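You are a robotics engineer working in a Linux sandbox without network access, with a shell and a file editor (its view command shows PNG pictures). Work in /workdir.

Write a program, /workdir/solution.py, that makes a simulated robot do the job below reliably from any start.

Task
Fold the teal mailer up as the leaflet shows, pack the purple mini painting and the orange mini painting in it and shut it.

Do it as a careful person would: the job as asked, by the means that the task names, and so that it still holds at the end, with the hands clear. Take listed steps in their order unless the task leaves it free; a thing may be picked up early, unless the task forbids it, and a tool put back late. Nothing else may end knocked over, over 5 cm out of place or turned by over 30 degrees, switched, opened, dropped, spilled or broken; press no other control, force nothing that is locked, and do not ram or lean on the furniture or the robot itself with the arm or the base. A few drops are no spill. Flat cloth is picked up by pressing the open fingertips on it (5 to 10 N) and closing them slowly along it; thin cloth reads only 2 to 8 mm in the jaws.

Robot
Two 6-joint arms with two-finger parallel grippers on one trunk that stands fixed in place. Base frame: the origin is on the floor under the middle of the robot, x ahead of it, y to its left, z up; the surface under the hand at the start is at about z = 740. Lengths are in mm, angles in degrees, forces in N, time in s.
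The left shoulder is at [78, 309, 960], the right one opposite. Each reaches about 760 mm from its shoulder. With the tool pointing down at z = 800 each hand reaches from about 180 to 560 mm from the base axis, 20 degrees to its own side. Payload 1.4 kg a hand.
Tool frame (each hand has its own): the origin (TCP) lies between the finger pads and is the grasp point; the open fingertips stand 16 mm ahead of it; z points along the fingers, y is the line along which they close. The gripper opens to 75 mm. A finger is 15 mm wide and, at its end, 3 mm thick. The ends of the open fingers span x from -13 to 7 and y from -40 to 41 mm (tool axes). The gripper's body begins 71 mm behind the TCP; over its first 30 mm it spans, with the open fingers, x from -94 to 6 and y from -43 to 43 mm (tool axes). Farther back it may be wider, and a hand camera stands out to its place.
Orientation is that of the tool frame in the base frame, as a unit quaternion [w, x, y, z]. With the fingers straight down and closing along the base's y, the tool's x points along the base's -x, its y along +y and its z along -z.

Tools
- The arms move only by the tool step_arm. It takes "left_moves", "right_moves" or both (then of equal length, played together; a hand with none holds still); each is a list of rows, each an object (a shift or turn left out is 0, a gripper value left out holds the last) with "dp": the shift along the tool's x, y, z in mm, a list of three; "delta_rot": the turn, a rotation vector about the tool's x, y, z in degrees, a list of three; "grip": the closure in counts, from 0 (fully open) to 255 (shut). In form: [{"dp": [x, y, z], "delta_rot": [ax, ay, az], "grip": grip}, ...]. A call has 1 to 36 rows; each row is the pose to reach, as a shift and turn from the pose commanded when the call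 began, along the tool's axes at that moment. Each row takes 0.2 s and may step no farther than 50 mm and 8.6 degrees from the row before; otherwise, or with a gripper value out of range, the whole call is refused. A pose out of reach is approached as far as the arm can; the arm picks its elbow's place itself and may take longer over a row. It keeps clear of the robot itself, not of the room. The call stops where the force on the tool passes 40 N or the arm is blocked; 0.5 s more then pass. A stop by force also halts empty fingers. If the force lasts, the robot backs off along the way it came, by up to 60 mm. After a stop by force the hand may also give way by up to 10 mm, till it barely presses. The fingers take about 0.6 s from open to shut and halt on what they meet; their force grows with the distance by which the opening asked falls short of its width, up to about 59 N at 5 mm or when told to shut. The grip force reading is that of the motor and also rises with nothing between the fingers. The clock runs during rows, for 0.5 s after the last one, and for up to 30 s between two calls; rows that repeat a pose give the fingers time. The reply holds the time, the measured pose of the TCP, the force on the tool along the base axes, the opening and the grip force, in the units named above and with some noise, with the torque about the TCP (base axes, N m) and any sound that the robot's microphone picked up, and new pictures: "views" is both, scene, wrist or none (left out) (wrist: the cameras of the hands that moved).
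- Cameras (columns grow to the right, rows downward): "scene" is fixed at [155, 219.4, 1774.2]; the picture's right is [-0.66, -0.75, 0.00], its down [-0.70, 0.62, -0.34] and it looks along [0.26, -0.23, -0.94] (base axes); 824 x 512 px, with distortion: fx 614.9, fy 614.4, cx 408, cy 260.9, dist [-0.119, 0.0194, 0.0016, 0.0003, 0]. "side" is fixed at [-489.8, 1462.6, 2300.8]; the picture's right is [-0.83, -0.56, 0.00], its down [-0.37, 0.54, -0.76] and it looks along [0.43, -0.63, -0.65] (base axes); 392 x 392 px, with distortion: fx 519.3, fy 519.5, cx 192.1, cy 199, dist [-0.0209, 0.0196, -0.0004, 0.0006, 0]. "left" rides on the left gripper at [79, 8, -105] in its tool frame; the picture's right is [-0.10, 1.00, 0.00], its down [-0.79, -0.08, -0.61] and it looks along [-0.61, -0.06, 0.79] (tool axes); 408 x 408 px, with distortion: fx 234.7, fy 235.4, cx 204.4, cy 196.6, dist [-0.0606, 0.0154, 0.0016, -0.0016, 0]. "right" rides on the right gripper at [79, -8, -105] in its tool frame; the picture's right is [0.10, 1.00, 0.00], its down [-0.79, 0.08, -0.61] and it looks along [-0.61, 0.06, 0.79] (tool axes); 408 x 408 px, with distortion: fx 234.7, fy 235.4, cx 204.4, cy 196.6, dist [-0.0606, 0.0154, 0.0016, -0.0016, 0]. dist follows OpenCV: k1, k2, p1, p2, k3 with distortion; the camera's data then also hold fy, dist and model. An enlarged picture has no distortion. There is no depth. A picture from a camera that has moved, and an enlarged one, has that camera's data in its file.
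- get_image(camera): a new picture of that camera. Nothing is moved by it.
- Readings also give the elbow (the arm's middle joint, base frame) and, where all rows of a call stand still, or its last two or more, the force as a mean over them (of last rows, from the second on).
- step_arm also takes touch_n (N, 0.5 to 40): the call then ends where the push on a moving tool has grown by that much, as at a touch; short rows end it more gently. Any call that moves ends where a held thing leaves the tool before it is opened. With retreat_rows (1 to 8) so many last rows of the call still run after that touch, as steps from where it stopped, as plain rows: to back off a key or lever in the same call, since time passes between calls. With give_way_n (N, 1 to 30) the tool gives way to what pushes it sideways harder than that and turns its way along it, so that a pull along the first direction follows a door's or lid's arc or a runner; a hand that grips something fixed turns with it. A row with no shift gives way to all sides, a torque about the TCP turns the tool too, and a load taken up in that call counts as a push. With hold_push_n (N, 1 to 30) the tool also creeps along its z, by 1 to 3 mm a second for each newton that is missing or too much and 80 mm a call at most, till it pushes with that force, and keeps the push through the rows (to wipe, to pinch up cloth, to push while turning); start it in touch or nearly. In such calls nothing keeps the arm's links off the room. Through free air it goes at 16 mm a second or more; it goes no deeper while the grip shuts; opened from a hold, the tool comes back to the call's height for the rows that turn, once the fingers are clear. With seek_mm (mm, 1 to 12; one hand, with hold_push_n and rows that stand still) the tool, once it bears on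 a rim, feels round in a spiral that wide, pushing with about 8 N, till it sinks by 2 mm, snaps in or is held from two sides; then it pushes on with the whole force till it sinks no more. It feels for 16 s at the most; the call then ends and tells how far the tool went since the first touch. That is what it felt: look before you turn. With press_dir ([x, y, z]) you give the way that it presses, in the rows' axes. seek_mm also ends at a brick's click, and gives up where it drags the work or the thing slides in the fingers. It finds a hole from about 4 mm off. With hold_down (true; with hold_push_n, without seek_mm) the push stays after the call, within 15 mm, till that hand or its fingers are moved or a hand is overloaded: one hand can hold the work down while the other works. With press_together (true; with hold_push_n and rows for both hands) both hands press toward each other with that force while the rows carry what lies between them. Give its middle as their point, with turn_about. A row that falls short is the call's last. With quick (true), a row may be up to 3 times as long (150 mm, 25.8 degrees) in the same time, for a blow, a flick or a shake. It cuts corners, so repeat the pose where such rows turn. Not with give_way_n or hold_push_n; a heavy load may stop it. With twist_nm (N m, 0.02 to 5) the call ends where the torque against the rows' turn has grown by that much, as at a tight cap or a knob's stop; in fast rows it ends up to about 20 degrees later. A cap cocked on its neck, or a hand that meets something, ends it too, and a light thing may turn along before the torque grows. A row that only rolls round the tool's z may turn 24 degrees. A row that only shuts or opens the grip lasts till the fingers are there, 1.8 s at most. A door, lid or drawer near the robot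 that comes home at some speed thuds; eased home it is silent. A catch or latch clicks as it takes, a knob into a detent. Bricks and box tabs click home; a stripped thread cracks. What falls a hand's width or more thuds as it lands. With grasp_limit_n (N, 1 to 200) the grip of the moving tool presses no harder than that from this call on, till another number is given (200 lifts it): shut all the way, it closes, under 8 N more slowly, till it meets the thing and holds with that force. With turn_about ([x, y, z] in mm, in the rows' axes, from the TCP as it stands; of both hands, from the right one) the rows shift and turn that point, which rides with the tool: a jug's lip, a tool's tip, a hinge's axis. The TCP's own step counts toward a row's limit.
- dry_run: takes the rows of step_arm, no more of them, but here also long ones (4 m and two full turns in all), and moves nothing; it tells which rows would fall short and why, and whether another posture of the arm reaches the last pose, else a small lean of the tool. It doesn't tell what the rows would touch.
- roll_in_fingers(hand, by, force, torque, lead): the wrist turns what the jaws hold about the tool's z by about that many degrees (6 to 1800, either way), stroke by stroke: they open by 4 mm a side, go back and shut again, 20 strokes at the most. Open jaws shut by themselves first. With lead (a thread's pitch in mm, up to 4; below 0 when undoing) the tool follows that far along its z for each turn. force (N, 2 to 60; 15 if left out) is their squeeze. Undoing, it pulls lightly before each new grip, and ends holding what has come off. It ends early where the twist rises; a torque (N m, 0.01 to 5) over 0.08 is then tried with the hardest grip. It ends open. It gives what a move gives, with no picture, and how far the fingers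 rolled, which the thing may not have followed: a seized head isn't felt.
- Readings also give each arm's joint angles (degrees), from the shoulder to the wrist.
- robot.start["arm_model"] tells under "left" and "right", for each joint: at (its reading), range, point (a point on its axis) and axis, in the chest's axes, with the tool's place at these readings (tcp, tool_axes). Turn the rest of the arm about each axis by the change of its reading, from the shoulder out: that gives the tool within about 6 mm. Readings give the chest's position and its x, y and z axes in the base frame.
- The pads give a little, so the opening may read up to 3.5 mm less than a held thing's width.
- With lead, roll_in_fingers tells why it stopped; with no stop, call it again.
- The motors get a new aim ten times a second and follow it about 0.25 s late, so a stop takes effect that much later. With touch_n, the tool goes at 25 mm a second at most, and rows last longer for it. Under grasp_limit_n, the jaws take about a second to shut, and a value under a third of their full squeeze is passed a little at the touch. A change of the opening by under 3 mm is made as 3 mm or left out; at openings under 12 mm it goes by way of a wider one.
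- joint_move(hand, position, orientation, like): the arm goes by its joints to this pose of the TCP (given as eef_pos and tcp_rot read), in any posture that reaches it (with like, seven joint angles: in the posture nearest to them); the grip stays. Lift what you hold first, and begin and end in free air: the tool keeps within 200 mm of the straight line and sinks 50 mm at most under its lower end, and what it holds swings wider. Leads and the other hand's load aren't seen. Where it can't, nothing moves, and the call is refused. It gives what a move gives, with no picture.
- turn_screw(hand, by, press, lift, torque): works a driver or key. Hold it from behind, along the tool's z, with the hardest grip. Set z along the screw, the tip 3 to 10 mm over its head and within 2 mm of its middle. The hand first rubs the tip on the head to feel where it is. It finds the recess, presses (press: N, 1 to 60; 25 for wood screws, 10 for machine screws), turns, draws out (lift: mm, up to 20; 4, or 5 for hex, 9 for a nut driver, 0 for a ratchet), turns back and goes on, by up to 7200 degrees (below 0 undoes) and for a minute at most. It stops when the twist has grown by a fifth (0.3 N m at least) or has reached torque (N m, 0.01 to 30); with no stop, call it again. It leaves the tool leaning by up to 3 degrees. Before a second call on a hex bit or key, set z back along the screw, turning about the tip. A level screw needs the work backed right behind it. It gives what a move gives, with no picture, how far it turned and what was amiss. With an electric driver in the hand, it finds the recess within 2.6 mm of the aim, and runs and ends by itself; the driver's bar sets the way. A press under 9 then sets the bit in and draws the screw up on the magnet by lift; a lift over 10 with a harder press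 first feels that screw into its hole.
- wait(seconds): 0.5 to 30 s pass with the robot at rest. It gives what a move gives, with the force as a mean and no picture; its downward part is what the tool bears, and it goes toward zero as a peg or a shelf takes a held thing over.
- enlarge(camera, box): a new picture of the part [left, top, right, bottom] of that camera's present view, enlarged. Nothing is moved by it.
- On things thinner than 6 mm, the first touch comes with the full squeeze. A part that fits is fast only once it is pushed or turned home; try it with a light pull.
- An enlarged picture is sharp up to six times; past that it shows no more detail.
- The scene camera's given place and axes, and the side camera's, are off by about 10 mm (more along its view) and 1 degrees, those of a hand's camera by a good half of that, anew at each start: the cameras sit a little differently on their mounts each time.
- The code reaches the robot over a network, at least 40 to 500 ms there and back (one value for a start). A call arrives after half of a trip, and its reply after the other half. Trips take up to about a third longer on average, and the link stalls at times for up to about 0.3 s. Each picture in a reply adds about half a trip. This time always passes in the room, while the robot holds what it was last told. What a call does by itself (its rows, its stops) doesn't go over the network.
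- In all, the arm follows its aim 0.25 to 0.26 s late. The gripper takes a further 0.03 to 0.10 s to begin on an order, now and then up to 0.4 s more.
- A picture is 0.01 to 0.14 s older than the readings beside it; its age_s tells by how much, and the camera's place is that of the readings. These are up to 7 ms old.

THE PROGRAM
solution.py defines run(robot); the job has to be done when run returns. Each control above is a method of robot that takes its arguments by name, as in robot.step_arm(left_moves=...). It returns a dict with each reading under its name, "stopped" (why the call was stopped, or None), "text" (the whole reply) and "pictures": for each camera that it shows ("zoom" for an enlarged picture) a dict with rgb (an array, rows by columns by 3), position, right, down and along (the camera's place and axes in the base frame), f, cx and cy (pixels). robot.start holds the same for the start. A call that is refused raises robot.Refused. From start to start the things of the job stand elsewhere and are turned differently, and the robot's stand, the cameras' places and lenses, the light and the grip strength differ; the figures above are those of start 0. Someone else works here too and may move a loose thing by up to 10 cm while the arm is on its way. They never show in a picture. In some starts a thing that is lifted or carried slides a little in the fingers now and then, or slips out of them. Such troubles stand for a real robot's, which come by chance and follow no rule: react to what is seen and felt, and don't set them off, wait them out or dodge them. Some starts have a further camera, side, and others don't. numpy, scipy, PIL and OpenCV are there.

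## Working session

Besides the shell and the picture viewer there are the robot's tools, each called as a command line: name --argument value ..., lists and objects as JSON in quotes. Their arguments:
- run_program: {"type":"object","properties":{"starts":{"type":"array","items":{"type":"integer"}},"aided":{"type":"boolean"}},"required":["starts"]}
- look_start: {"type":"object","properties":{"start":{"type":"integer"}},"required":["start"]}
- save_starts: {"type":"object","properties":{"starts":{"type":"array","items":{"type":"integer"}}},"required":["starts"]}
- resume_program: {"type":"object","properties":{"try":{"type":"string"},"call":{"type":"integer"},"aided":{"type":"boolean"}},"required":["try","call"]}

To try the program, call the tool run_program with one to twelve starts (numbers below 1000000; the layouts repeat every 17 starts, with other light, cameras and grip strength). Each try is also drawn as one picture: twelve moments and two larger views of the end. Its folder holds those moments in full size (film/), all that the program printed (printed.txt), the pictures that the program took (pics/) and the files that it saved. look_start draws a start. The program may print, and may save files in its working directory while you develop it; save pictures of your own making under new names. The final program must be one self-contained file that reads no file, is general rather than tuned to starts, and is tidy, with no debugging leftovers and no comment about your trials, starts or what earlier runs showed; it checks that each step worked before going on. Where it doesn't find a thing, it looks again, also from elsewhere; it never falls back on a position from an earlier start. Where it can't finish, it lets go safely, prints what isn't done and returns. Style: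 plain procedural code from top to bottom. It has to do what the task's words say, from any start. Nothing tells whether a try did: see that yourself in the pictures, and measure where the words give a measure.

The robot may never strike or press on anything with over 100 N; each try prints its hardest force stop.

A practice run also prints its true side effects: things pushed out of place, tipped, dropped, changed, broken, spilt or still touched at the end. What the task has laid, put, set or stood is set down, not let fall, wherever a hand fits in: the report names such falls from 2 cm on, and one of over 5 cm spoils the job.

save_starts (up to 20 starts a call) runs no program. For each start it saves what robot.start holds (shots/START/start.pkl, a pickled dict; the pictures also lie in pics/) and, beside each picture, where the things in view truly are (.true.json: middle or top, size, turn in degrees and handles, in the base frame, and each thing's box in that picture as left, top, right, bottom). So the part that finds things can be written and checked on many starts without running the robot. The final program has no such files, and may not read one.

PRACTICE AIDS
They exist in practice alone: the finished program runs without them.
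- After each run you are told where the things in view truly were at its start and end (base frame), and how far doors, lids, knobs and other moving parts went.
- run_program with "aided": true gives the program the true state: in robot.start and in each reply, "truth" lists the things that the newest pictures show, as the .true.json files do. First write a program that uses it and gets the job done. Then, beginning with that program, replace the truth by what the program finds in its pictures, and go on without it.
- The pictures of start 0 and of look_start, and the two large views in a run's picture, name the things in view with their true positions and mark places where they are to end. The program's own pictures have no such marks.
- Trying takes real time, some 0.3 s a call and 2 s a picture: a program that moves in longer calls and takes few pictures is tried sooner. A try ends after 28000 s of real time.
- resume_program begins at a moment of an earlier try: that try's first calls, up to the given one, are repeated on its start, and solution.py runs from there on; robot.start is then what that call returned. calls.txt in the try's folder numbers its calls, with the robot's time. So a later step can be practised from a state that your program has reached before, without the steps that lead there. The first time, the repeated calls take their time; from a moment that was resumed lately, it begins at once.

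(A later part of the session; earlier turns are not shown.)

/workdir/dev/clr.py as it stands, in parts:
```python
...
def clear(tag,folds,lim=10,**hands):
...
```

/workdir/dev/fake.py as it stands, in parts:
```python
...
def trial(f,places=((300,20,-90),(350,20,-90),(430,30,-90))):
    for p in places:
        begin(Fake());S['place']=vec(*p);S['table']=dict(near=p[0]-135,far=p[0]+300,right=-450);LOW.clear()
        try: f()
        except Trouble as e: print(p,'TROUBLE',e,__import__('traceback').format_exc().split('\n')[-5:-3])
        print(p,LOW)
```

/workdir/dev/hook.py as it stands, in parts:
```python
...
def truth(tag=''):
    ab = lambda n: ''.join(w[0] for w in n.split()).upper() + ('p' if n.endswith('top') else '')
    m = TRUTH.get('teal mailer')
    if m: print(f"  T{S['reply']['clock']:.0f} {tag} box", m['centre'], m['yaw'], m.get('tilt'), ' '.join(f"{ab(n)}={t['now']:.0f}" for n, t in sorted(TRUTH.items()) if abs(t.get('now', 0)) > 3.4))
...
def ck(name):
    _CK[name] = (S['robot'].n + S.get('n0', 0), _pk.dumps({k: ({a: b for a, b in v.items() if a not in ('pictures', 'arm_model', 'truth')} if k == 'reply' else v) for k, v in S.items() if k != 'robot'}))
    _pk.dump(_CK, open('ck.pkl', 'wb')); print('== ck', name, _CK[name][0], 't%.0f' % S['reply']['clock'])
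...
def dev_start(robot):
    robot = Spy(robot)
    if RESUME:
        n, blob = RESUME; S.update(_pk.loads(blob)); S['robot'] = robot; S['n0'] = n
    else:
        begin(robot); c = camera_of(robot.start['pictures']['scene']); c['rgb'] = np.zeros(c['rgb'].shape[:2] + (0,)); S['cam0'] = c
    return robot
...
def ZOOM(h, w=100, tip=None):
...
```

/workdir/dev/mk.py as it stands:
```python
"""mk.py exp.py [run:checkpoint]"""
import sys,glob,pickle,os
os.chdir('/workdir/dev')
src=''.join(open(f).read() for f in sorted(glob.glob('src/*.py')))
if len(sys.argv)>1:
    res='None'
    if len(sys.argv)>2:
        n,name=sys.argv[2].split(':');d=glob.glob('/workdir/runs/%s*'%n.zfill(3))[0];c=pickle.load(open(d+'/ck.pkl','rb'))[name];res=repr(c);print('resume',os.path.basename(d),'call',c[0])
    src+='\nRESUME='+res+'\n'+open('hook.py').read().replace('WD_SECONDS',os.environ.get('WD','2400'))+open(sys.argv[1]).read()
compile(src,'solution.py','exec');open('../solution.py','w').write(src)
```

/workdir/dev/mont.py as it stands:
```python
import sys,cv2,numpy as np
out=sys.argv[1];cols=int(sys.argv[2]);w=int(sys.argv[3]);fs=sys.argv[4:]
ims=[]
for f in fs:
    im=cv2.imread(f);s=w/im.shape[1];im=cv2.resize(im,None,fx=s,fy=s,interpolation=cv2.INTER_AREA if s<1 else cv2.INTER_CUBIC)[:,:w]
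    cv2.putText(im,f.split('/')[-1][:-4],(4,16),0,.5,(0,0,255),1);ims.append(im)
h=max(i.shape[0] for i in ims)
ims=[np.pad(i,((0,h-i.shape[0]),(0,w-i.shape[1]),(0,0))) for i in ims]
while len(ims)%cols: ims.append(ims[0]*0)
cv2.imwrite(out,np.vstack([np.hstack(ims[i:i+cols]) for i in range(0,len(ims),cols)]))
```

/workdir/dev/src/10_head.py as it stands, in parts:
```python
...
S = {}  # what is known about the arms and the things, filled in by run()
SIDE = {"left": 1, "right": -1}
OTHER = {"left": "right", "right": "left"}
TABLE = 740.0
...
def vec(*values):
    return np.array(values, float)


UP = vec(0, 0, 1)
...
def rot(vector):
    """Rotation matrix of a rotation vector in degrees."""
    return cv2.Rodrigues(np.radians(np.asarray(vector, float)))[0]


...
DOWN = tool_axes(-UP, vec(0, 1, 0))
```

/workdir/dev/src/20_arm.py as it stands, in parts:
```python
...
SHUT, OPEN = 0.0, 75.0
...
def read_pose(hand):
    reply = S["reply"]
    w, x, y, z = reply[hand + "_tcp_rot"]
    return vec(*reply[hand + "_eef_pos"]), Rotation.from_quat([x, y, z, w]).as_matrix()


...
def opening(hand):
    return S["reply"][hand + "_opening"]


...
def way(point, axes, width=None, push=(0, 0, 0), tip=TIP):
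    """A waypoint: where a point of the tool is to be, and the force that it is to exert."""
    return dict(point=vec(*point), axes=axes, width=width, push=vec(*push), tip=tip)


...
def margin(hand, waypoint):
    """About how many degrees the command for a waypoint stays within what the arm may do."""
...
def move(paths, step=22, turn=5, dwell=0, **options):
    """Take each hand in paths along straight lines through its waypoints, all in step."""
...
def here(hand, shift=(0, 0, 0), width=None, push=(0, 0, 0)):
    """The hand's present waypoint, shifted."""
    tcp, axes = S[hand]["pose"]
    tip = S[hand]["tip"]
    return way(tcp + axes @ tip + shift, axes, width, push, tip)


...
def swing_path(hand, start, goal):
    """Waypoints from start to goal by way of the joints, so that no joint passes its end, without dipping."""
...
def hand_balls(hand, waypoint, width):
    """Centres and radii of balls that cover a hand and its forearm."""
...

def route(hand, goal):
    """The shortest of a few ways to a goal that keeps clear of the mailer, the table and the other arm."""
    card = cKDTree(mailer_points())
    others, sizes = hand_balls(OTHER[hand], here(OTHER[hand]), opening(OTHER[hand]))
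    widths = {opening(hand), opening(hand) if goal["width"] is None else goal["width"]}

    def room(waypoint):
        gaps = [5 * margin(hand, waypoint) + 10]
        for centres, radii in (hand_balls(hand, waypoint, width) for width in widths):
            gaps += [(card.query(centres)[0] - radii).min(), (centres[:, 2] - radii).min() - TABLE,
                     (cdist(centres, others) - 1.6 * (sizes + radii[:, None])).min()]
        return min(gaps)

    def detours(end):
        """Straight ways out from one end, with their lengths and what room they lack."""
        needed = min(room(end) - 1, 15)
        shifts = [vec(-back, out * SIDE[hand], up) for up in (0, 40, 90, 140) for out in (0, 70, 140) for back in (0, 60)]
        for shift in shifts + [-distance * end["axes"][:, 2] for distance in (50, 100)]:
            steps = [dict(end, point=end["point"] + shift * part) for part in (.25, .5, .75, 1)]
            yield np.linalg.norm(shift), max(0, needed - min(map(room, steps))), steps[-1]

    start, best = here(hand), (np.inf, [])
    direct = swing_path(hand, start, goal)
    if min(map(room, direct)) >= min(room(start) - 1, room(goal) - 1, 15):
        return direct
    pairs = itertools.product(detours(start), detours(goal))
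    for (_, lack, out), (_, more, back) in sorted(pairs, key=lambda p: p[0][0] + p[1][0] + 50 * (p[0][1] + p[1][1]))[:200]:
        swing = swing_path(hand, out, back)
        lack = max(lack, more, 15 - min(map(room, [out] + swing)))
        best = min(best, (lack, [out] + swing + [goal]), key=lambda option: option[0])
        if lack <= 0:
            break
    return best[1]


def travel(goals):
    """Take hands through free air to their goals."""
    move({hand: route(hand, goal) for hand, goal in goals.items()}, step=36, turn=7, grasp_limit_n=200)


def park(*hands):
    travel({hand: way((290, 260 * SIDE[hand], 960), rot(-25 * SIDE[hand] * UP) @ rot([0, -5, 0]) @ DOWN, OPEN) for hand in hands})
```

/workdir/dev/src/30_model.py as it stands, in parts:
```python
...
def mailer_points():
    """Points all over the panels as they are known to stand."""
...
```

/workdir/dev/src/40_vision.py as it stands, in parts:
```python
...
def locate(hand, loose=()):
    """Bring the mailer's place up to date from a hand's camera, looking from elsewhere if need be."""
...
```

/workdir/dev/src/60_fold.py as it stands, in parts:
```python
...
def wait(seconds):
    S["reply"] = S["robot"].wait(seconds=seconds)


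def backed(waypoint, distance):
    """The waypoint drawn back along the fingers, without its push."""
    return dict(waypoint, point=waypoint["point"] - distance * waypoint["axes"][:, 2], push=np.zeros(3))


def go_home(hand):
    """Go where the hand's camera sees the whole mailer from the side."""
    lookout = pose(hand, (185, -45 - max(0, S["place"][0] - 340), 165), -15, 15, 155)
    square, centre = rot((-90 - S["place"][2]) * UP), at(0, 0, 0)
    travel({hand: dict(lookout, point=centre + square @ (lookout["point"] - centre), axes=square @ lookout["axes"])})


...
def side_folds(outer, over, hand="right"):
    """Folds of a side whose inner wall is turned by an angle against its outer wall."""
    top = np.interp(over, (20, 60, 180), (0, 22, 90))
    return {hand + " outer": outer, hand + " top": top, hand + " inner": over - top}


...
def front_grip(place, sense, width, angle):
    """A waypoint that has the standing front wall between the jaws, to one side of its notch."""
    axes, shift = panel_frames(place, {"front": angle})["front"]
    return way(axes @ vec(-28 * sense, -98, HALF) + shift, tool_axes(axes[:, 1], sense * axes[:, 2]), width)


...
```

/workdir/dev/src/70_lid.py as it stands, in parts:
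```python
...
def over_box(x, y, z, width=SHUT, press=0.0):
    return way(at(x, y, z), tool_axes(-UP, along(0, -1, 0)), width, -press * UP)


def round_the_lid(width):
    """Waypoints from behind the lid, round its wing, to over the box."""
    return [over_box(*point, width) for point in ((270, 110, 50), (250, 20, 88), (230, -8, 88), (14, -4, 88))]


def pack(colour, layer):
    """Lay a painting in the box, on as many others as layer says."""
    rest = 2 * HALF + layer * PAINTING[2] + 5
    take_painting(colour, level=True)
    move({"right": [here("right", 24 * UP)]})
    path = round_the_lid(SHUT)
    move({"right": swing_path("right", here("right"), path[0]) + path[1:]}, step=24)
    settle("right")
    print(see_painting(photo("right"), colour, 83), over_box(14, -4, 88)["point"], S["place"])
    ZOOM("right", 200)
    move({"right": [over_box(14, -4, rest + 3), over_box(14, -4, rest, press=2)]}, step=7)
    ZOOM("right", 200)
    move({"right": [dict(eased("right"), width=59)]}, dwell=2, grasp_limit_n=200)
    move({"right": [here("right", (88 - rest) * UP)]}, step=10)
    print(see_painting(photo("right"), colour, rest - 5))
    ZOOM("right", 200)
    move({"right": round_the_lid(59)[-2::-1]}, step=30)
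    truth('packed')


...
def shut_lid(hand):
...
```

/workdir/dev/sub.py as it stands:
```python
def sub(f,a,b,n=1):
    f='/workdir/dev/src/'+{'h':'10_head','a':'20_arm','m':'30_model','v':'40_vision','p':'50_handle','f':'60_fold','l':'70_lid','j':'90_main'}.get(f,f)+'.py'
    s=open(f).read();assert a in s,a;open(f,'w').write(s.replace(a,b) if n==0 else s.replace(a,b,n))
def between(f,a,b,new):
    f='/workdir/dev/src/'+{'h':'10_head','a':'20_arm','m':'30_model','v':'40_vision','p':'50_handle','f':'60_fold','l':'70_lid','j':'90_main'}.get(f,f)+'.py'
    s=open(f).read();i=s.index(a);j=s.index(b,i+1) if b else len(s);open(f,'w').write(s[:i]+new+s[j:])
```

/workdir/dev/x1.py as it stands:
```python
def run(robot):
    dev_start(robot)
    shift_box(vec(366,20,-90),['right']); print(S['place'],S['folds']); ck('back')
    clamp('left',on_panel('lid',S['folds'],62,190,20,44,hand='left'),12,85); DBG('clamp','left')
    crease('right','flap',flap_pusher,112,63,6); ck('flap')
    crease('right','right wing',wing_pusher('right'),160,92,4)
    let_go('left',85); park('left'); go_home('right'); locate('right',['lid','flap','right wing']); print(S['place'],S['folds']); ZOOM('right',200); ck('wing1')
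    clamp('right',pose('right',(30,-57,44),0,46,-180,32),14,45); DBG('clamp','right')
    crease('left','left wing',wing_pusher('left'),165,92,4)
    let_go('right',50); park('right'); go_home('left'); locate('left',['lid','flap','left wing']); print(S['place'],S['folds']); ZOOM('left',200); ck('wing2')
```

View /tmp/m.png

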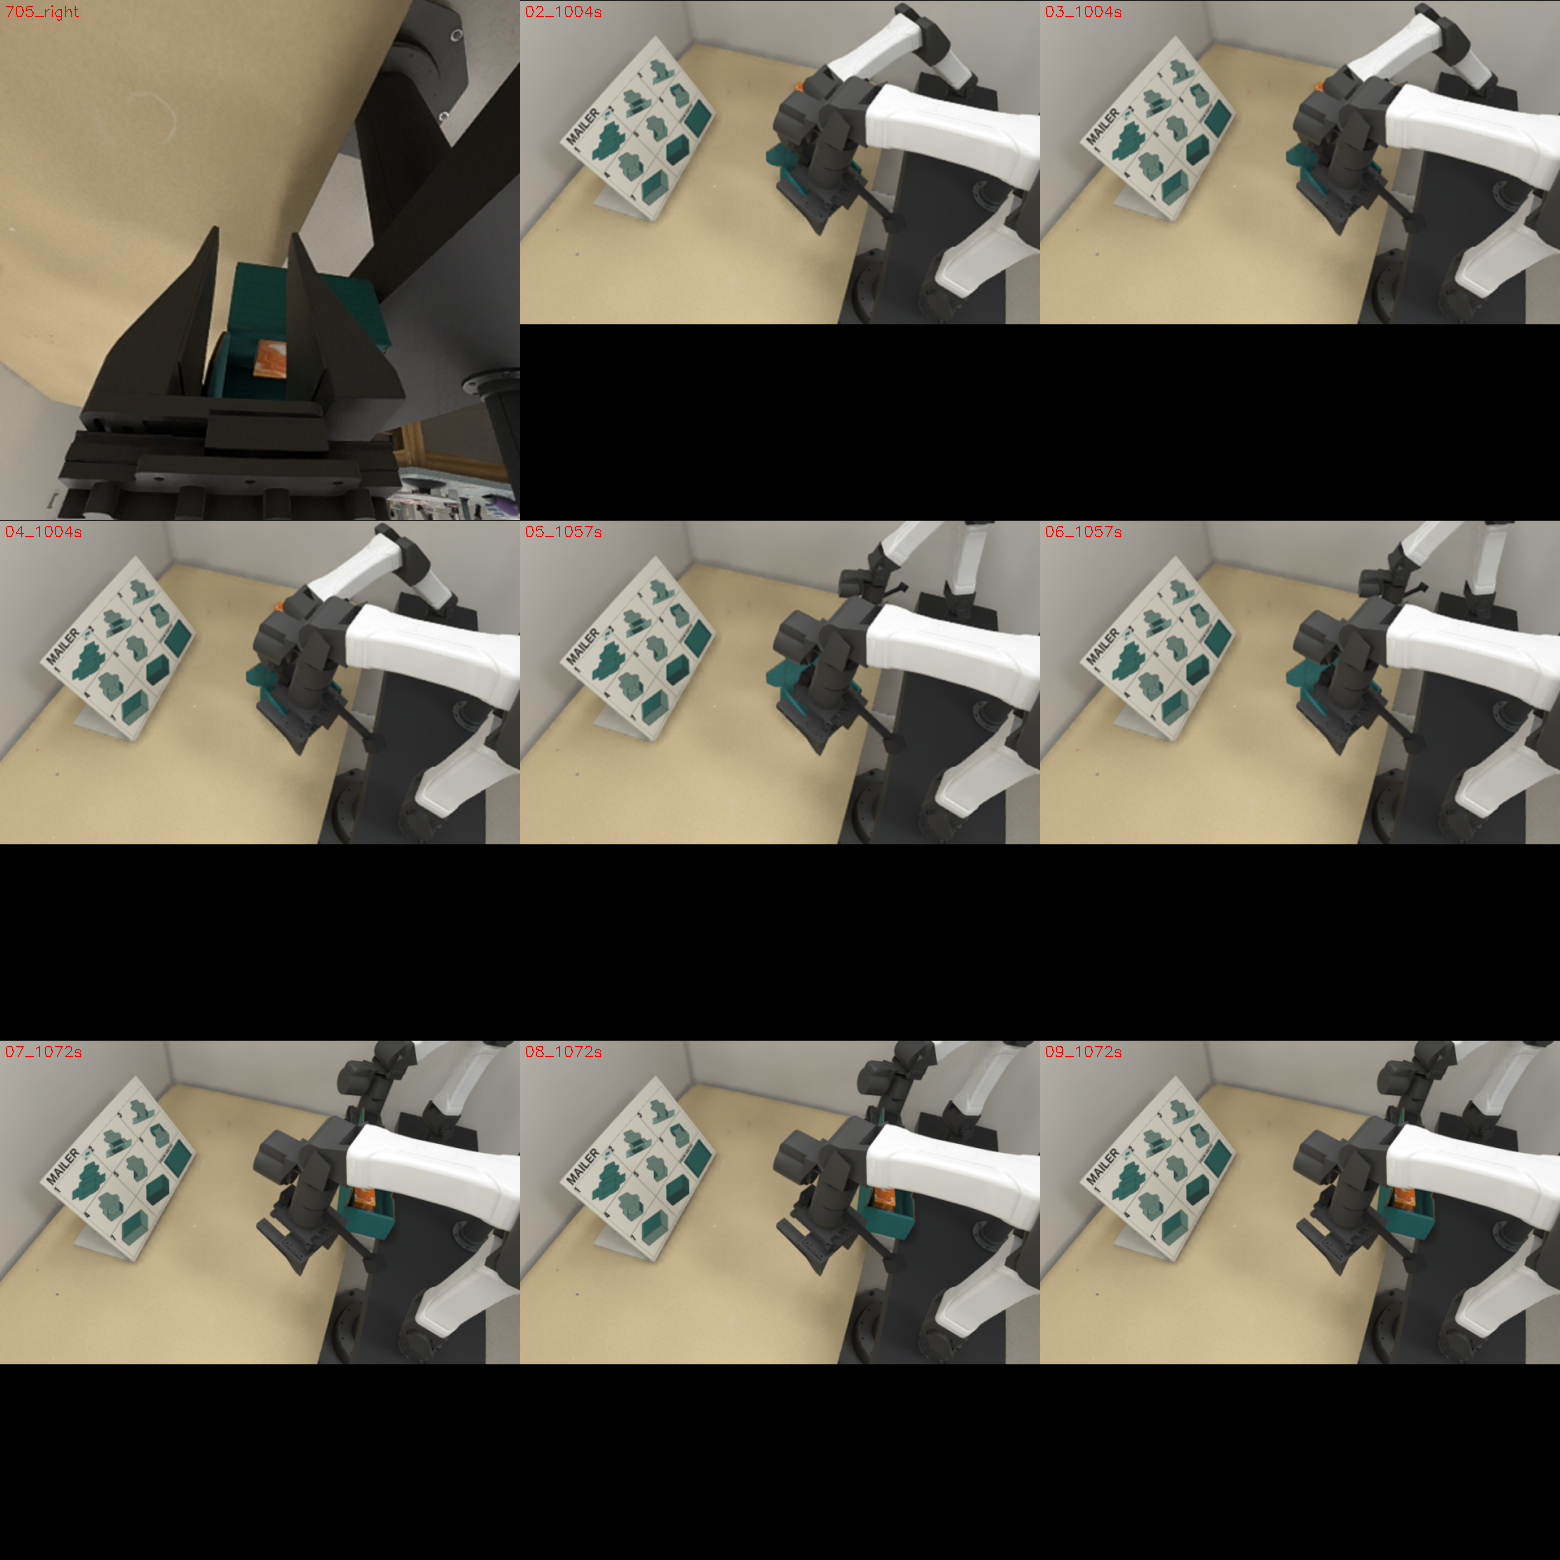

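```bash
cd /workdir/dev; cat > fk2.py <<'E'
from fake import *
import time
clr.rep=clr.truth=clr.peek=clr.ck=lambda *a:None
def full(): return {'front':89,'back':90,**{f'{h} {e} ear':90 for h in SIDE for e in ('front','back')},**side_folds(90,180,'left'),**side_folds(90,180,'right')}
def f():
    S['folds']=full()
    for h in SIDE: S[h]['pose']=read_pose(h)
    park('left','right'); move({'right':round_the_lid(59)[:1]}); S['reply']['right_opening']=59
    for w in route('right',backed(front_grip(S['place'],-1,40,88),45)): clear(str(w['point']),S['folds'],lim=12,right=w)
trial(f,((370,22,-128),))
E
python3 fk2.py
```

```text
[ 307. -234.  796.] r m49
[ 321. -207.  801.] r m48 fin/RW 1 body/RW 1
[ 332. -178.  807.] r m45 fin/RW 0 body/lid 6 body/RW 0
[ 339. -148.  811.] r m42 fin/lid 0 fin/RW 0 body/lid 0 body/flap 3 body/RW 0 arm/flap 5
[ 343. -117.  815.] r m39 body/lid 0 body/flap 0 body/RW 0 arm/flap 0
[343. -86. 819.] r m36 body/lid 0 body/flap 0 body/RW 0 arm/flap 0
[339. -54. 822.] r m33 fin/lid 0 fin/RW 0 body/lid 0 body/flap 0 body/RW 1 arm/flap 4
[332. -23. 824.] r m30
[320.   7. 826.] r m27
[306.  37. 828.] r m24
(370, 22, -128) {}
```

```bash
cd /workdir/dev; python3 - <<'E'
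from sub import *
sub('a','''def route(hand, goal):
    """The shortest of a few ways to a goal that keeps clear of the mailer, the table and the other arm."""''','''def route(hand, start, goal):
    """The shortest of a few ways that keeps clear of the mailer, the table and the other arm, and what room it lacks."""''')
sub('a','''    start, best = here(hand), (np.inf, [])
    direct = swing_path''','''    best = np.inf, []
    direct = swing_path''')
sub('a','        return direct\n','        return 0, direct\n')
between('a','    return best[1]\n',None,'''    return best


def parking(hand):
    return way((290, 260 * SIDE[hand], 960), rot(-25 * SIDE[hand] * UP) @ rot([0, -5, 0]) @ DOWN, OPEN)


def travel(goals):
    """Take hands through free air to their goals, by way of their parking places if need be."""
    paths = {}
    for hand, goal in goals.items():
        lack, paths[hand] = route(hand, here(hand), goal)
        if lack > 8:
            stop = dict(parking(hand), width=None)
            legs = route(hand, here(hand), stop), route(hand, stop, goal)
            print('  LACK', hand, round(lack), round(legs[0][0]), round(legs[1][0]), __import__('sys')._getframe(1).f_code.co_name)
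            if max(legs[0][0], legs[1][0]) < lack - 3:
                paths[hand] = legs[0][1] + legs[1][1]
    move(paths, step=36, turn=7, grasp_limit_n=200)


def park(*hands):
    travel({hand: parking(hand) for hand in hands})


''')
sub('l','''    move({"right": round_the_lid(59)[-2::-1]}, step=30)''','''    move({"right": [over_box(230, -8, 88, 59)]}, step=30)''')
E
cat > fk2.py <<'E'
from fake import *
import time
clr.rep=clr.truth=clr.peek=clr.ck=lambda *a:None
def full(): return {'front':89,'back':90,**{f'{h} {e} ear':90 for h in SIDE for e in ('front','back')},**side_folds(90,180,'left'),**side_folds(90,180,'right')}
def f():
    S['folds']=full()
    for h in SIDE: S[h]['pose']=read_pose(h)
    park('left','right'); move({'right':round_the_lid(59)[:1]}); S['reply']['right_opening']=59
    g=backed(front_grip(S['place'],-1,40,88),45)
    for a,b in ((here('right'),g),(parking('right'),g),(over_box(230,-8,88,59),g),(over_box(230,-8,88,59),parking('right'))):
        t=time.time();l,p=route('right',a,b);print(l,time.time()-t)
        if l<10:
          for w in p[::2]: clear(str(w['point']),S['folds'],lim=12,right=w)
trial(f,((370,22,-128),))
E
python3 fk2.py; python3 fk.py
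```

```text
0 0.013975143432617188
[ 307. -234.  796.] r m49
[ 332. -178.  807.] r m45 fin/RW 0 body/lid 6 body/RW 0
[ 343. -117.  815.] r m39 body/lid 0 body/flap 0 body/RW 0 arm/flap 0
[339. -54. 822.] r m33 fin/lid 0 fin/RW 0 body/lid 0 body/flap 0 body/RW 1 arm/flap 4
[320.   7. 826.] r m27
0 0.011800050735473633
[ 310. -231.  954.] r m18
[ 338. -161.  933.] r m20
[345. -81. 900.] r m21 body/flap 4
[325.  -1. 854.] r m23
0 0.01465916633605957
[ 237. -132.  833.] r m43
[264. -88. 840.] r m38
[284. -44. 841.] r m33
[298.  -2. 837.] r m28
[306.  37. 828.] r m24
0 0.009590387344360352
[ 241. -165.  850.] r m40
[ 271. -197.  894.] r m31
[ 288. -238.  938.] r m22
(370, 22, -128) {}
(358, 0, -90) {}
(364, 20, -91) {}
(376, 40, -90) {('left', 'travel:396', 'crease:1483'): (2, array([  2.,  58., -30.,  87., -62.,  57.]))}
4.362542390823364
```

```bash
cd /workdir/dev; cat >> fk2.py <<'E'
def comp(hand,w):
    card=cKDTree(mailer_points());o,s=hand_balls(OTHER[hand],here(OTHER[hand]),opening(OTHER[hand]));c,r=hand_balls(hand,w,59)
    d=card.query(c)[0]-r
    print(round(margin(hand,w)),d.min().round(),d.argmin(),len(d),((c[:,2]-r).min()-TABLE).round(),(cdist(c,o)-1.6*(s+r[:,None])).min().round())
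g=backed(front_grip(S['place'],-1,40,88),45)
for w in [here('right')]+swing_path('right',here('right'),g): comp('right',w)
print(here('left')['point'])
E
python3 fk2.py | tail -13
```

```text
(370, 22, -128) {}
21 41.0 7 47 48.0 302.0
31 12.0 7 47 54.0 274.0
36 -7.0 7 47 59.0 245.0
39 -12.0 21 47 64.0 214.0
42 -12.0 21 47 69.0 182.0
39 -23.0 28 47 73.0 149.0
36 -19.0 28 47 76.0 115.0
33 -10.0 25 47 79.0 80.0
30 6.0 14 47 81.0 44.0
27 19.0 0 47 83.0 8.0
24 34.0 8 47 85.0 -27.0
[290. 260. 960.]
```

```bash
cd /workdir/dev; python3 - <<'E'
from sub import *
between('a','    def room(waypoint):','def parking','''    def room(waypoint):
        gaps = [(5 * margin(hand, waypoint) + 10, (card.query(centres)[0] - radii).min(), (centres[:, 2] - radii).min() - TABLE,
                 (cdist(centres, others) - 1.6 * (sizes + radii[:, None])).min())
                for centres, radii in (hand_balls(hand, waypoint, width) for width in widths)]
        return np.min(gaps, 0)

    def lack(path, needed):
        return max(0, (needed - vec(*map(room, path))).max())

    def detours(end, needed):
        """Straight ways out from one end, with their lengths and what room they lack."""
        shifts = [vec(-back, out * SIDE[hand], up) for up in (0, 40, 90, 140) for out in (0, 70, 140) for back in (0, 60)]
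        for shift in shifts + [-distance * end["axes"][:, 2] for distance in (50, 100)]:
            steps = [dict(end, point=end["point"] + shift * part) for part in (.25, .5, .75, 1)]
            yield np.linalg.norm(shift), lack(steps, needed), steps[-1]

    first, last = (np.minimum(room(end) - 1, 15) for end in (start, goal))
    direct, best = swing_path(hand, start, goal), (np.inf, [])
    if not lack(direct, np.minimum(first, last)):
        return 0, direct
    needed = np.r_[15, 15, 15, min(first[3], last[3])]
    pairs = itertools.product(detours(start, first), detours(goal, last))
    for (_, early, out), (_, late, back) in sorted(pairs, key=lambda p: p[0][0] + p[1][0] + 50 * (p[0][1] + p[1][1]))[:200]:
        swing = [out] + swing_path(hand, out, back)
        best = min(best, (max(early, late, lack(swing, needed)), swing + [goal]), key=lambda option: option[0])
        if best[0] <= 0:
            break
    return best


''')
E
python3 fk2.py | head -32; python3 fk.py; python3 mk.py x1.py 64:orange
```

```text
0 1.0477750301361084
[ 290. -258.  830.] r m44
[ 285. -196.  845.] r m40
[ 263. -133.  860.] r m36
[306.  37. 828.] r m24
0 0.41995906829833984
[ 290. -260.  960.] r m18
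[ 300. -199.  953.] r m18
[ 293. -132.  942.] r m18
[266. -65. 927.] r m18
[306.  37. 828.] r m24
0 0.31499218940734863
[ 222. -154.  868.] r m35
[ 250. -111.  872.] r m32
[273. -67. 868.] r m30
[291. -24. 857.] r m27
[303.  17. 839.] r m25
[306.  37. 828.] r m24
0 0.012228965759277344
[ 241. -165.  850.] r m40
[ 271. -197.  894.] r m31
[ 288. -238.  938.] r m22
(370, 22, -128) {}
21 41.0 7 47 48.0 302.0
31 12.0 7 47 54.0 274.0
36 -7.0 7 47 59.0 245.0
39 -12.0 21 47 64.0 214.0
42 -12.0 21 47 69.0 182.0
39 -23.0 28 47 73.0 149.0
36 -19.0 28 47 76.0 115.0
33 -10.0 25 47 79.0 80.0
30 6.0 14 47 81.0 44.0
(358, 0, -90) {}
(364, 20, -91) {}
(376, 40, -90) {('left', 'travel:397', 'crease:1484'): (2, array([  2.,  58., -30.,  87., -62.,  57.]))}
5.522214889526367
resume 064_start11 call 614
```

resume_program --try "064_start11" --call 614 --aided true

```text
start 11: the program ran to its end; ended at 1249 s after 109 calls; force stops 0; side effects: none; picture: runs/066_start11/film.png
truly, at the start (base frame, mm): teal mailer middle [405.0, 61.0, 741.0], turned -70.0 degrees; purple mini painting middle [314.0, -186.0, 749.0], turned -115.0 degrees; teal mailer inside top [409.0, 62.0, 743.0], turned -70.0 degrees; orange mini painting middle [477.0, -279.0, 749.0], turned 2.0 degrees; teal mailer left front ear middle [285.0, 134.0, 741.0], turned to -0.0 degrees (shut 90.0, open 0.0); teal mailer front wall middle [323.0, 30.0, 741.0], turned to 0.0 degrees (shut 90.0, open 0.0); teal mailer left outer wall middle [363.0, 173.0, 741.0], turned to -0.0 degrees (shut 90.0, open 0.0); teal mailer left wall top middle [351.0, 206.0, 741.0], turned to 0.0 degrees (shut 90.0, open 0.0); teal mailer right front ear middle [362.0, -72.0, 741.0], turned to -0.0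 degrees (shut 90.0, open 0.0); teal mailer left inner wall middle [339.0, 238.0, 741.0], turned to 0.0 degrees (shut 90.0, open 0.0); teal mailer right inner wall middle [471.0, -117.0, 741.0], turned to 0.0 degrees (shut 90.0, open 0.0); teal mailer left back ear middle [448.0, 194.0, 741.0], turned to 0.0 degrees (shut 90.0, open 0.0); teal mailer right wall top middle [459.0, -84.0, 741.0], turned to 0.0 degrees (shut 90.0, open 0.0); teal mailer back wall middle [488.0, 91.0, 741.0], turned to -0.0 degrees (shut 90.0, open 0.0); teal mailer right outer wall middle [447.0, -52.0, 741.0], turned to -0.0 degrees (shut 90.0, open 0.0); teal mailer right back ear middle [524.0, -12.0, 741.0], turned to 0.0 degrees (shut 90.0, open 0.0)
truly, at the end (base frame, mm): teal mailer middle [355.0, 1.0, 741.0], turned -89.0 degrees; purple mini painting middle [346.0, -13.0, 752.0], turned -87.0 degrees; teal mailer inside top [359.0, 1.0, 743.0], turned -89.0 degrees; orange mini painting middle [347.0, -14.0, 770.0], turned 92.0 degrees; teal mailer left lid wing middle [389.0, 78.0, 860.0], turned to 92.1 degrees (shut 90.0, open 0.0); teal mailer left wall top middle [353.0, 86.0, 805.0], turned to 81.9 degrees (shut 90.0, open 0.0); teal mailer left outer wall middle [353.0, 89.0, 773.0], turned to 89.6 degrees (shut 90.0, open 0.0); teal mailer left inner wall middle [353.0, 82.0, 774.0], turned to 97.4 degrees (shut 90.0, open 0.0); teal mailer tuck flap middle [390.0, 2.0, 926.0], turned to 66.0 degrees (shut 90.0, open 0.0); teal mailer lid middle [414.0, 2.0, 859.0], turned to -0.9 degrees (shut 90.0, open 0.0); teal mailer right lid wing middle [392.0, -78.0, 860.0], turned to 84.7 degrees (shut 90.0, open 0.0); teal mailer front wall middle [298.0, 0.0, 773.0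], turned to 89.5 degrees (shut 90.0, open 0.0); teal mailer right wall top middle [356.0, -84.0, 805.0], turned to 83.2 degrees (shut 90.0, open 0.0); teal mailer back wall middle [412.0, 2.0, 773.0], turned to 89.1 degrees (shut 90.0, open 0.0); teal mailer right front ear middle [324.0, -85.0, 772.0], turned to 89.5 degrees (shut 90.0, open 0.0); teal mailer right outer wall middle [356.0, -88.0, 773.0], turned to 89.6 degrees (shut 90.0, open 0.0)
truly, parts that move: teal mailer left front ear turns from 90 (shut) to 0 (open) degrees: -0 at the start, -0 to 89.5 on the way, 89.5 at the end; teal mailer front wall turns from 90 (shut) to 0 (open) degrees: 0 at the start, 0 to 91.2 on the way, 89.5 at the end; teal mailer left outer wall turns from 90 (shut) to 0 (open) degrees: -0 at the start, -0 to 89.6 on the way, 89.6 at the end; teal mailer left wall top turns from 90 (shut) to 0 (open) degrees: 0 at the start, 0 to 81.9 on the way, 81.9 at the end; teal mailer right front ear turns from 90 (shut) to 0 (open) degrees: -0 at the start, -0 to 89.5 on the way, 89.5 at the end; teal mailer left inner wall turns from 90 (shut) to 0 (open) degrees: 0 at the start, 0 to 97.4 on the way, 97.4 at the end; teal mailer right inner wall turns from 90 (shut) to 0 (open) degrees: 0 at the start, 0 to 98.8 on the way, 96.1 at the end; teal mailer left back ear turns from 90 (shut) to 0 (open) degrees: 0 at the start, 0 to 89.5 on the way, 89.5 at the end
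0:F1.7 e1,3,1][34:F1.8 e1,-1,1][48:F1.8 e0,-1,-0][62:F2.0 e1,-0,1][76:F2.4 e1,0,1][90:F3.3 e3,1,1][104:F4.0 e2,1,2][118:F4.0 e4,4,5][132:F4.0 e8,-3,-13][146:F4.0 e6,-2,-9][160:F4.0 e4,-2,-8]   t1170 r [ 41.7  34.6 113.5] e[ 3.8 -2.3 -7.5] o0.0/39.6
  T1170 held box [357.0, 13.0, 742.0] -90.0 0 BW=90 FW=89 LBE=90 LFE=90 LIW=97 LOW=90 LWTp=82 RBE=90 RFE=90 RIW=99 RLW=146 ROW=90 RWTp=80 TF=66
  T1175 rest box [357.0, 13.0, 742.0] -90.0 0 BW=90 FW=89 LBE=90 LFE=90 LIW=97 LOW=90 LWTp=82 RBE=90 RFE=90 RIW=99 RLW=85 ROW=90 RWTp=80 TF=66
[365.   17.6 -89.6] {'right back ear': 90, 'back': np.float64(88.32772269000455), 'front': np.float64(105.00356872064486), 'right front ear': 90, 'left back ear': 90, 'left front ear': 90, 'right outer': 90, 'right top': np.float64(90.0), 'right inner': np.float64(90.0), 'left outer': 90, 'left top': np.float64(90.0), 'left inner': np.float64(90.0), 'lid': np.float64(1.8395971699370641), 'flap': np.float64(65.62635402384161), 'right wing': np.float64(98.22771025251961)}
   t1190 r [182.9 -68.1 168.9] e[0.1 3.1 3.9] o0.0/39.0
== ck wing1 691 t1190
   t1200 r [ 31.2 -54.2  45.7] e[1.2 2.8 1.7] o2.7/50.8
  T1200 clamp box [357.0, 12.0, 742.0] -91.0 0 BW=90 FW=90 LBE=90 LFE=90 LIW=97 LOW=90 LWTp=82 RBE=90 RFE=90 RIW=99 RLW=85 ROW=90 RWTp=80 TF=66
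[11:F1.1 e-1,0,1][25:F1.6 e-1,5,1][39:F2.5 e-3,6,1][39:F3.2 e-3,5,0][39:F3.5 e-2,1,-0][53:F3.8 e-2,1,-1][67:F4.0 e-1,1,-0][81:F3.7 e2,-3,1][95:F3.8 e0,1,3][109:F4.0 e-0,3,4][123:F3.6 e-1,6,5][137:F3.7 e-3,4,0][151:F3.1 e-4,3,-4][165:F2.3 e-4,4,-3]   t1228 l [-39.3  45.  118.1] e[-2.9  4.6 -2.9] o0.0/37.8
  T1228 held box [357.0, 13.0, 741.0] -91.0 0 BW=88 FW=90 LBE=90 LFE=90 LIW=97 LLW=158 LOW=90 LWTp=82 L=-5 RBE=90 RFE=90 RIW=99 RLW=85 ROW=90 RWTp=80 TF=66
  T1233 rest box [357.0, 13.0, 742.0] -91.0 0 BW=89 FW=90 LBE=90 LFE=90 LIW=97 LLW=92 LOW=90 LWTp=82 RBE=90 RFE=90 RIW=99 RLW=85 ROW=90 RWTp=80 TF=66
[362.5   6.2 -87.9] {'right back ear': 90, 'back': np.float64(88.32772269000455), 'front': np.float64(105.00356872064486), 'right front ear': 90, 'left back ear': 90, 'left front ear': 90, 'right outer': 90, 'right top': np.float64(90.0), 'right inner': np.float64(90.0), 'left outer': 90, 'left top': np.float64(90.0), 'left inner': np.float64(90.0), 'lid': np.float64(-0.2978692740169245), 'flap': np.float64(66.2698704519948), 'right wing': np.float64(98.22771025251961), 'left wing': np.float64(77.0164880074695)}
   t1248 l [-197.5  -56.6  168.7] e[1.3 3.6 3.7] o0.0/37.8
== ck wing2 723 t1248
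```

```bash
cd /workdir/runs/066_start11; head -c 1800 printed.txt; python3 /workdir/dev/mont.py /tmp/m.png 2 600 z0*.png
```

```text
  T1074 shifted box [350.0, 16.0, 741.0] -92.0 0 BW=90 FW=89 LFE=90 LIW=97 LOW=90 LWTp=82 RBE=90 RFE=90 RIW=99 ROW=90 RWTp=80
  T1090 shifted box [351.0, 16.0, 741.0] -91.0 0 BW=90 FW=89 LFE=90 LIW=97 LOW=90 LWTp=82 RBE=90 RFE=90 RIW=99 ROW=90 RWTp=80
  T1106 shifted box [354.0, 14.0, 741.0] -91.0 0 BW=90 FW=89 LBE=90 LFE=90 LIW=97 LOW=90 LWTp=82 RBE=90 RFE=90 RIW=99 ROW=90 RWTp=80
[359.8  19.3 -89.7] {'right back ear': 90, 'back': np.float64(88.32772269000455), 'front': np.float64(105.00356872064486), 'right front ear': 90, 'left back ear': 90, 'left front ear': 90, 'right outer': 90, 'right top': np.float64(90.0), 'right inner': np.float64(90.0), 'left outer': 90, 'left top': np.float64(90.0), 'left inner': np.float64(90.0), 'lid': np.float64(0.555696350246211)}
== ck back 644 t1106
   t1120 l [-63.3  64.1 137.7] e[-1.3  4.4  2.7] o2.2/51.0
  T1120 clamp box [358.0, 13.0, 742.0] -90.0 0 BW=90 FW=89 LBE=90 LFE=90 LIW=97 LOW=90 LWTp=82 RBE=90 RFE=90 RIW=99 ROW=90 RWTp=80
[14:F2.4 e4,12,-1][14:F3.7 e4,10,-1][14:F4.7 e3,8,-1][28:F4.3 e-2,-5,4][42:F3.9 e-2,-5,2][56:F3.7 e-0,-4,-0][70:F3.6 e-1,-0,-0][84:F3.8 e-1,2,2][98:F3.8 e0,5,0][112:F3.4 e-1,4,-2]   t1143 r [ 24.3  18.9 160. ] e[-0.7  4.5 -2. ] o0.0/39.6
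  T1143 held box [357.0, 13.0, 742.0] -91.0 0 BW=90 FW=89 LBE=90 LFE=90 LIW=97 LOW=90 LWTp=82 RBE=90 RFE=90 RIW=99 ROW=90 RWTp=80 TF=114
  T1148 rest box [357.0, 13.0, 742.0] -91.0 0 BW=90 FW=89 LBE=90 LFE=90 LIW=97 LOW=90 LWTp=82 RBE=90 RFE=90 RIW=99 ROW=90 RWTp=80 TF=66
== ck flap 666 t1148
[6:F1.3 e2,3,1][20:F1.7 e1,3,1][34:F1.8 e1,-1,1][48:F1.8 e0,-1,-0][62:F2.0 e1,-0,1][76:F2.4 e1,0,1][90:F3.3 e3,1,1][104:F4.0 e2,1,2][118:F4.0 e4,4,5][132:F4.0 e8,-3,-13][146:F4.0 e6,-2,-9][160:F4.0 e4,-2,-8]   t1170 r [ 41.7  34.6 113.5] e[ 3.8 -2.3 -7.5] o0.0/39.6
  T1170 held box
```

View /tmp/m.png

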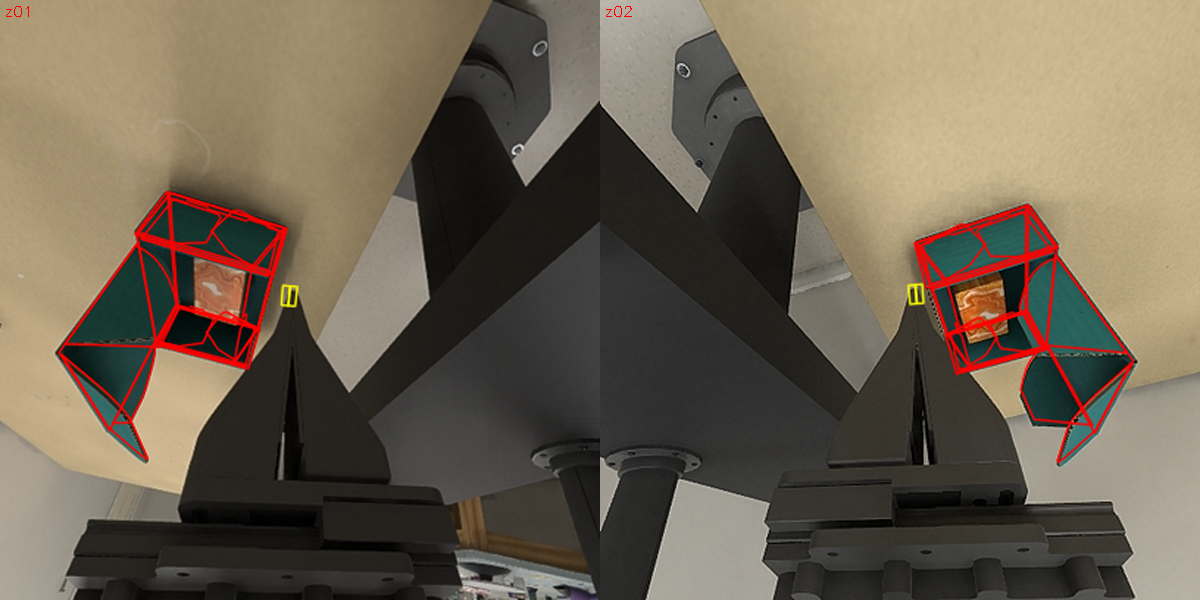

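```bash
cd /workdir/dev; cat > x1.py <<'E'
def run(robot):
    dev_start(robot)
    S['folds'].update({'front':89,'back':90,'right wing':88,'left wing':90})
    park('left'); go_home('right'); locate('right',['lid','flap','left wing']); print(S['place'],S['folds']['left wing'],S['folds']['flap'])
    shut_lid('left'); ck('shut')
    park('left'); go_home('right'); S['folds'].update(lid=88,flap=90); locate('right',['lid']); print(S['place'],S['folds']['lid']); ZOOM('right',120); wait(20); truth('later')
E
python3 mk.py x1.py 66:wing2
```

```text
resume 066_start11 call 723
```

resume_program --try "066_start11" --call 723 --aided true

```text
start 11: the program crashed; ended at 1303 s after 36 calls; force stops 0; side effects: gift box front is still touched; gift box right roll is still touched; picture: runs/067_start11/film.png
truly, at the start (base frame, mm): teal mailer middle [405.0, 61.0, 741.0], turned -70.0 degrees; purple mini painting middle [314.0, -186.0, 749.0], turned -115.0 degrees; teal mailer inside top [409.0, 62.0, 743.0], turned -70.0 degrees; orange mini painting middle [477.0, -279.0, 749.0], turned 2.0 degrees; teal mailer left front ear middle [285.0, 134.0, 741.0], turned to -0.0 degrees (shut 90.0, open 0.0); teal mailer front wall middle [323.0, 30.0, 741.0], turned to 0.0 degrees (shut 90.0, open 0.0); teal mailer left outer wall middle [363.0, 173.0, 741.0], turned to -0.0 degrees (shut 90.0, open 0.0); teal mailer left wall top middle [351.0, 206.0, 741.0], turned to 0.0 degrees (shut 90.0, open 0.0); teal mailer right front ear middle [362.0, -72.0, 741.0], turned to -0.0 degrees (shut 90.0, open 0.0); teal mailer left inner wall middle [339.0, 238.0, 741.0], turned to 0.0 degrees (shut 90.0, open 0.0); teal mailer right inner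 wall middle [471.0, -117.0, 741.0], turned to 0.0 degrees (shut 90.0, open 0.0); teal mailer left back ear middle [448.0, 194.0, 741.0], turned to 0.0 degrees (shut 90.0, open 0.0); teal mailer right wall top middle [459.0, -84.0, 741.0], turned to 0.0 degrees (shut 90.0, open 0.0); teal mailer back wall middle [488.0, 91.0, 741.0], turned to -0.0 degrees (shut 90.0, open 0.0); teal mailer right outer wall middle [447.0, -52.0, 741.0], turned to -0.0 degrees (shut 90.0, open 0.0); teal mailer right back ear middle [524.0, -12.0, 741.0], turned to 0.0 degrees (shut 90.0, open 0.0)
truly, at the end (base frame, mm): teal mailer middle [355.0, 1.0, 741.0], turned -88.0 degrees; purple mini painting middle [347.0, -13.0, 752.0], turned -87.0 degrees; teal mailer inside top [359.0, 1.0, 743.0], turned -88.0 degrees; orange mini painting middle [348.0, -14.0, 770.0], turned 93.0 degrees; teal mailer right wall top middle [358.0, -84.0, 805.0], turned to 83.2 degrees (shut 90.0, open 0.0); teal mailer right outer wall middle [358.0, -87.0, 773.0], turned to 89.6 degrees (shut 90.0, open 0.0); teal mailer right inner wall middle [358.0, -80.0, 774.0], turned to 96.1 degrees (shut 90.0, open 0.0); teal mailer right lid wing middle [390.0, -77.0, 860.0], turned to 85.0 degrees (shut 90.0, open 0.0); teal mailer front wall middle [300.0, 0.0, 773.0], turned to 91.2 degrees (shut 90.0, open 0.0); teal mailer left wall top middle [353.0, 86.0, 805.0], turned to 81.9 degrees (shut 90.0, open 0.0); teal mailer left inner wall middle [353.0, 82.0, 774.0], turned to 97.3 degrees (shut 90.0, open 0.0); teal mailer left outer wall middle [353.0, 90.0, 773.0], turned to 89.6 degrees (shut 90.0, open 0.0); teal mailer left lid wing middle [386.0, 78.0, 860.0], turned to 92.0 degrees (shut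 90.0, open 0.0); teal mailer lid middle [411.0, 3.0, 859.0], turned to -0.5 degrees (shut 90.0, open 0.0); teal mailer back wall middle [411.0, 3.0, 773.0], turned to 90.7 degrees (shut 90.0, open 0.0); teal mailer tuck flap middle [385.0, 2.0, 925.0], turned to 67.5 degrees (shut 90.0, open 0.0)
truly, parts that move: teal mailer left front ear turns from 90 (shut) to 0 (open) degrees: -0 at the start, -0 to 89.5 on the way, 89.5 at the end; teal mailer front wall turns from 90 (shut) to 0 (open) degrees: 0 at the start, 0 to 91.2 on the way, 91.2 at the end; teal mailer left outer wall turns from 90 (shut) to 0 (open) degrees: -0 at the start, -0 to 89.6 on the way, 89.6 at the end; teal mailer left wall top turns from 90 (shut) to 0 (open) degrees: 0 at the start, 0 to 81.9 on the way, 81.9 at the end; teal mailer right front ear turns from 90 (shut) to 0 (open) degrees: -0 at the start, -0 to 89.5 on the way, 89.5 at the end; teal mailer left inner wall turns from 90 (shut) to 0 (open) degrees: 0 at the start, 0 to 97.4 on the way, 97.3 at the end; teal mailer right inner wall turns from 90 (shut) to 0 (open) degrees: 0 at the start, 0 to 98.8 on the way, 96.1 at the end; teal mailer left back ear turns from 90 (shut) to 0 (open) degrees: 0 at the start, 0 to 89.5 on the way, 89.5 at the end
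[361.    6.4 -88.1] 87.87871911082134 67.16485302553518
   t1272 r [87.   0.  68.7] e[1.  0.  0.7] o0.0/32.1
  T1272 pinned box [355.0, 1.0, 741.0] -88.0 0 BW=89 FW=90 LFE=90 LIW=97 LLW=92 LOW=90 LWTp=82 RFE=90 RIW=96 RLW=85 ROW=90 RWTp=83 TF=66
[75:F1.0 e-2,1,-0][84:F1.2 e-1,1,1][93:F1.4 e-1,4,3][103:F1.6 e-0,4,3][112:F1.6 e0,5,4][121:F1.5 e3,3,3][130:F1.5 e3,2,3]   t1286 l [ -5.5 -19.5 146.2] e[2.5 1.7 2.8] o44.0/0.2
  T1286 130 box [355.0, 1.0, 741.0] -88.0 0 BW=91 FW=90 LFE=90 LIW=97 LLW=92 LOW=90 LWTp=82 RFE=90 RIW=96 RLW=85 ROW=90 RWTp=83 TF=87
[136:F0.4 e3,6,5][142:F0.0 e3,5,5][148:F0.0 e3,6,5][154:F0.0 e3,8,7][160:F0.0 e4,9,9][166:F0.0 e4,8,8]   t1293 l [ -4.3 -34.9 106.5] e[3.7 8.  7.6] o41.3/0.5
  T1293 166 box [355.0, 1.0, 741.0] -88.0 0 BW=91 FW=90 LFE=90 LIW=97 LLW=92 LOW=90 LWTp=82 L=10 RFE=90 RIW=96 RLW=85 ROW=90 RWTp=83 TF=116
   t1293 l [ -4.3 -34.9 106.5] e[3.7 8.  7.6] o41.3/0.5
[170:F0.0 e-3,6,1][174:F0.0 e-0,4,0][177:F0.0 e1,6,2]   t1298 l [ -6.8 -44.8  77. ] e[1.2 5.9 1.7] o35.4/0.0
  T1298 177 box [355.0, 1.0, 741.0] -88.0 0 BW=91 FW=90 LFE=90 LIW=97 LLW=92 LOW=90 LWTp=82 RFE=90 RIW=96 RLW=85 ROW=90 RWTp=83 TF=68
   t1298 l [ -6.8 -44.8  77. ] e[1.2 5.9 1.7] o35.4/0.0
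[68:F0.8 e-1,-0,-2][74:F0.7 e-5,1,-3]  >> left hand out of reach, approached as far as the arm can: row 2 (row 2: the arm would meet the robot's body; short by 5.0 mm and 0.0 degrees)
Traceback (most recent call last):
  File "solution.py", line 1648, in run
    shut_lid('left'); ck('shut')
    ~~~~~~~~^^^^^^^^
  File "solution.py", line 1538, in shut_lid
    sweep(hand, presser, (68, 74, 80, 86), most=8)
    ~~~~~^^^^^^^^^^^^^^^^^^^^^^^^^^^^^^^^^^^^^^^^^
  File "solution.py", line 1132, in sweep
    move({hand: [dict(waypoint, push=force * normal + drag)]}, step=6)
    ~~~~^^^^^^^^^^^^^^^^^^^^^^^^^^^^^^^^^^^^^^^^^^^^^^^^^^^^^^^^^^^^^^
  File "solution.py", line 276, in move
    send({hand: own + own[-1:] * dwell for hand, own in rows.items()}, **options)
    ~~~~^^^^^^^^^^^^^^^^^^^^^^^^^^^^^^^^^^^^^^^^^^^^^^^^^^^^^^^^^^^^^^^^^^^^^^^^^
  File "solution.py", line 248, in send
    raise Trouble("a move was cut short: %s" % (reply["stopped"] or "out of reach"))
<run_path>.Trouble: a move was cut short: out of reach
```

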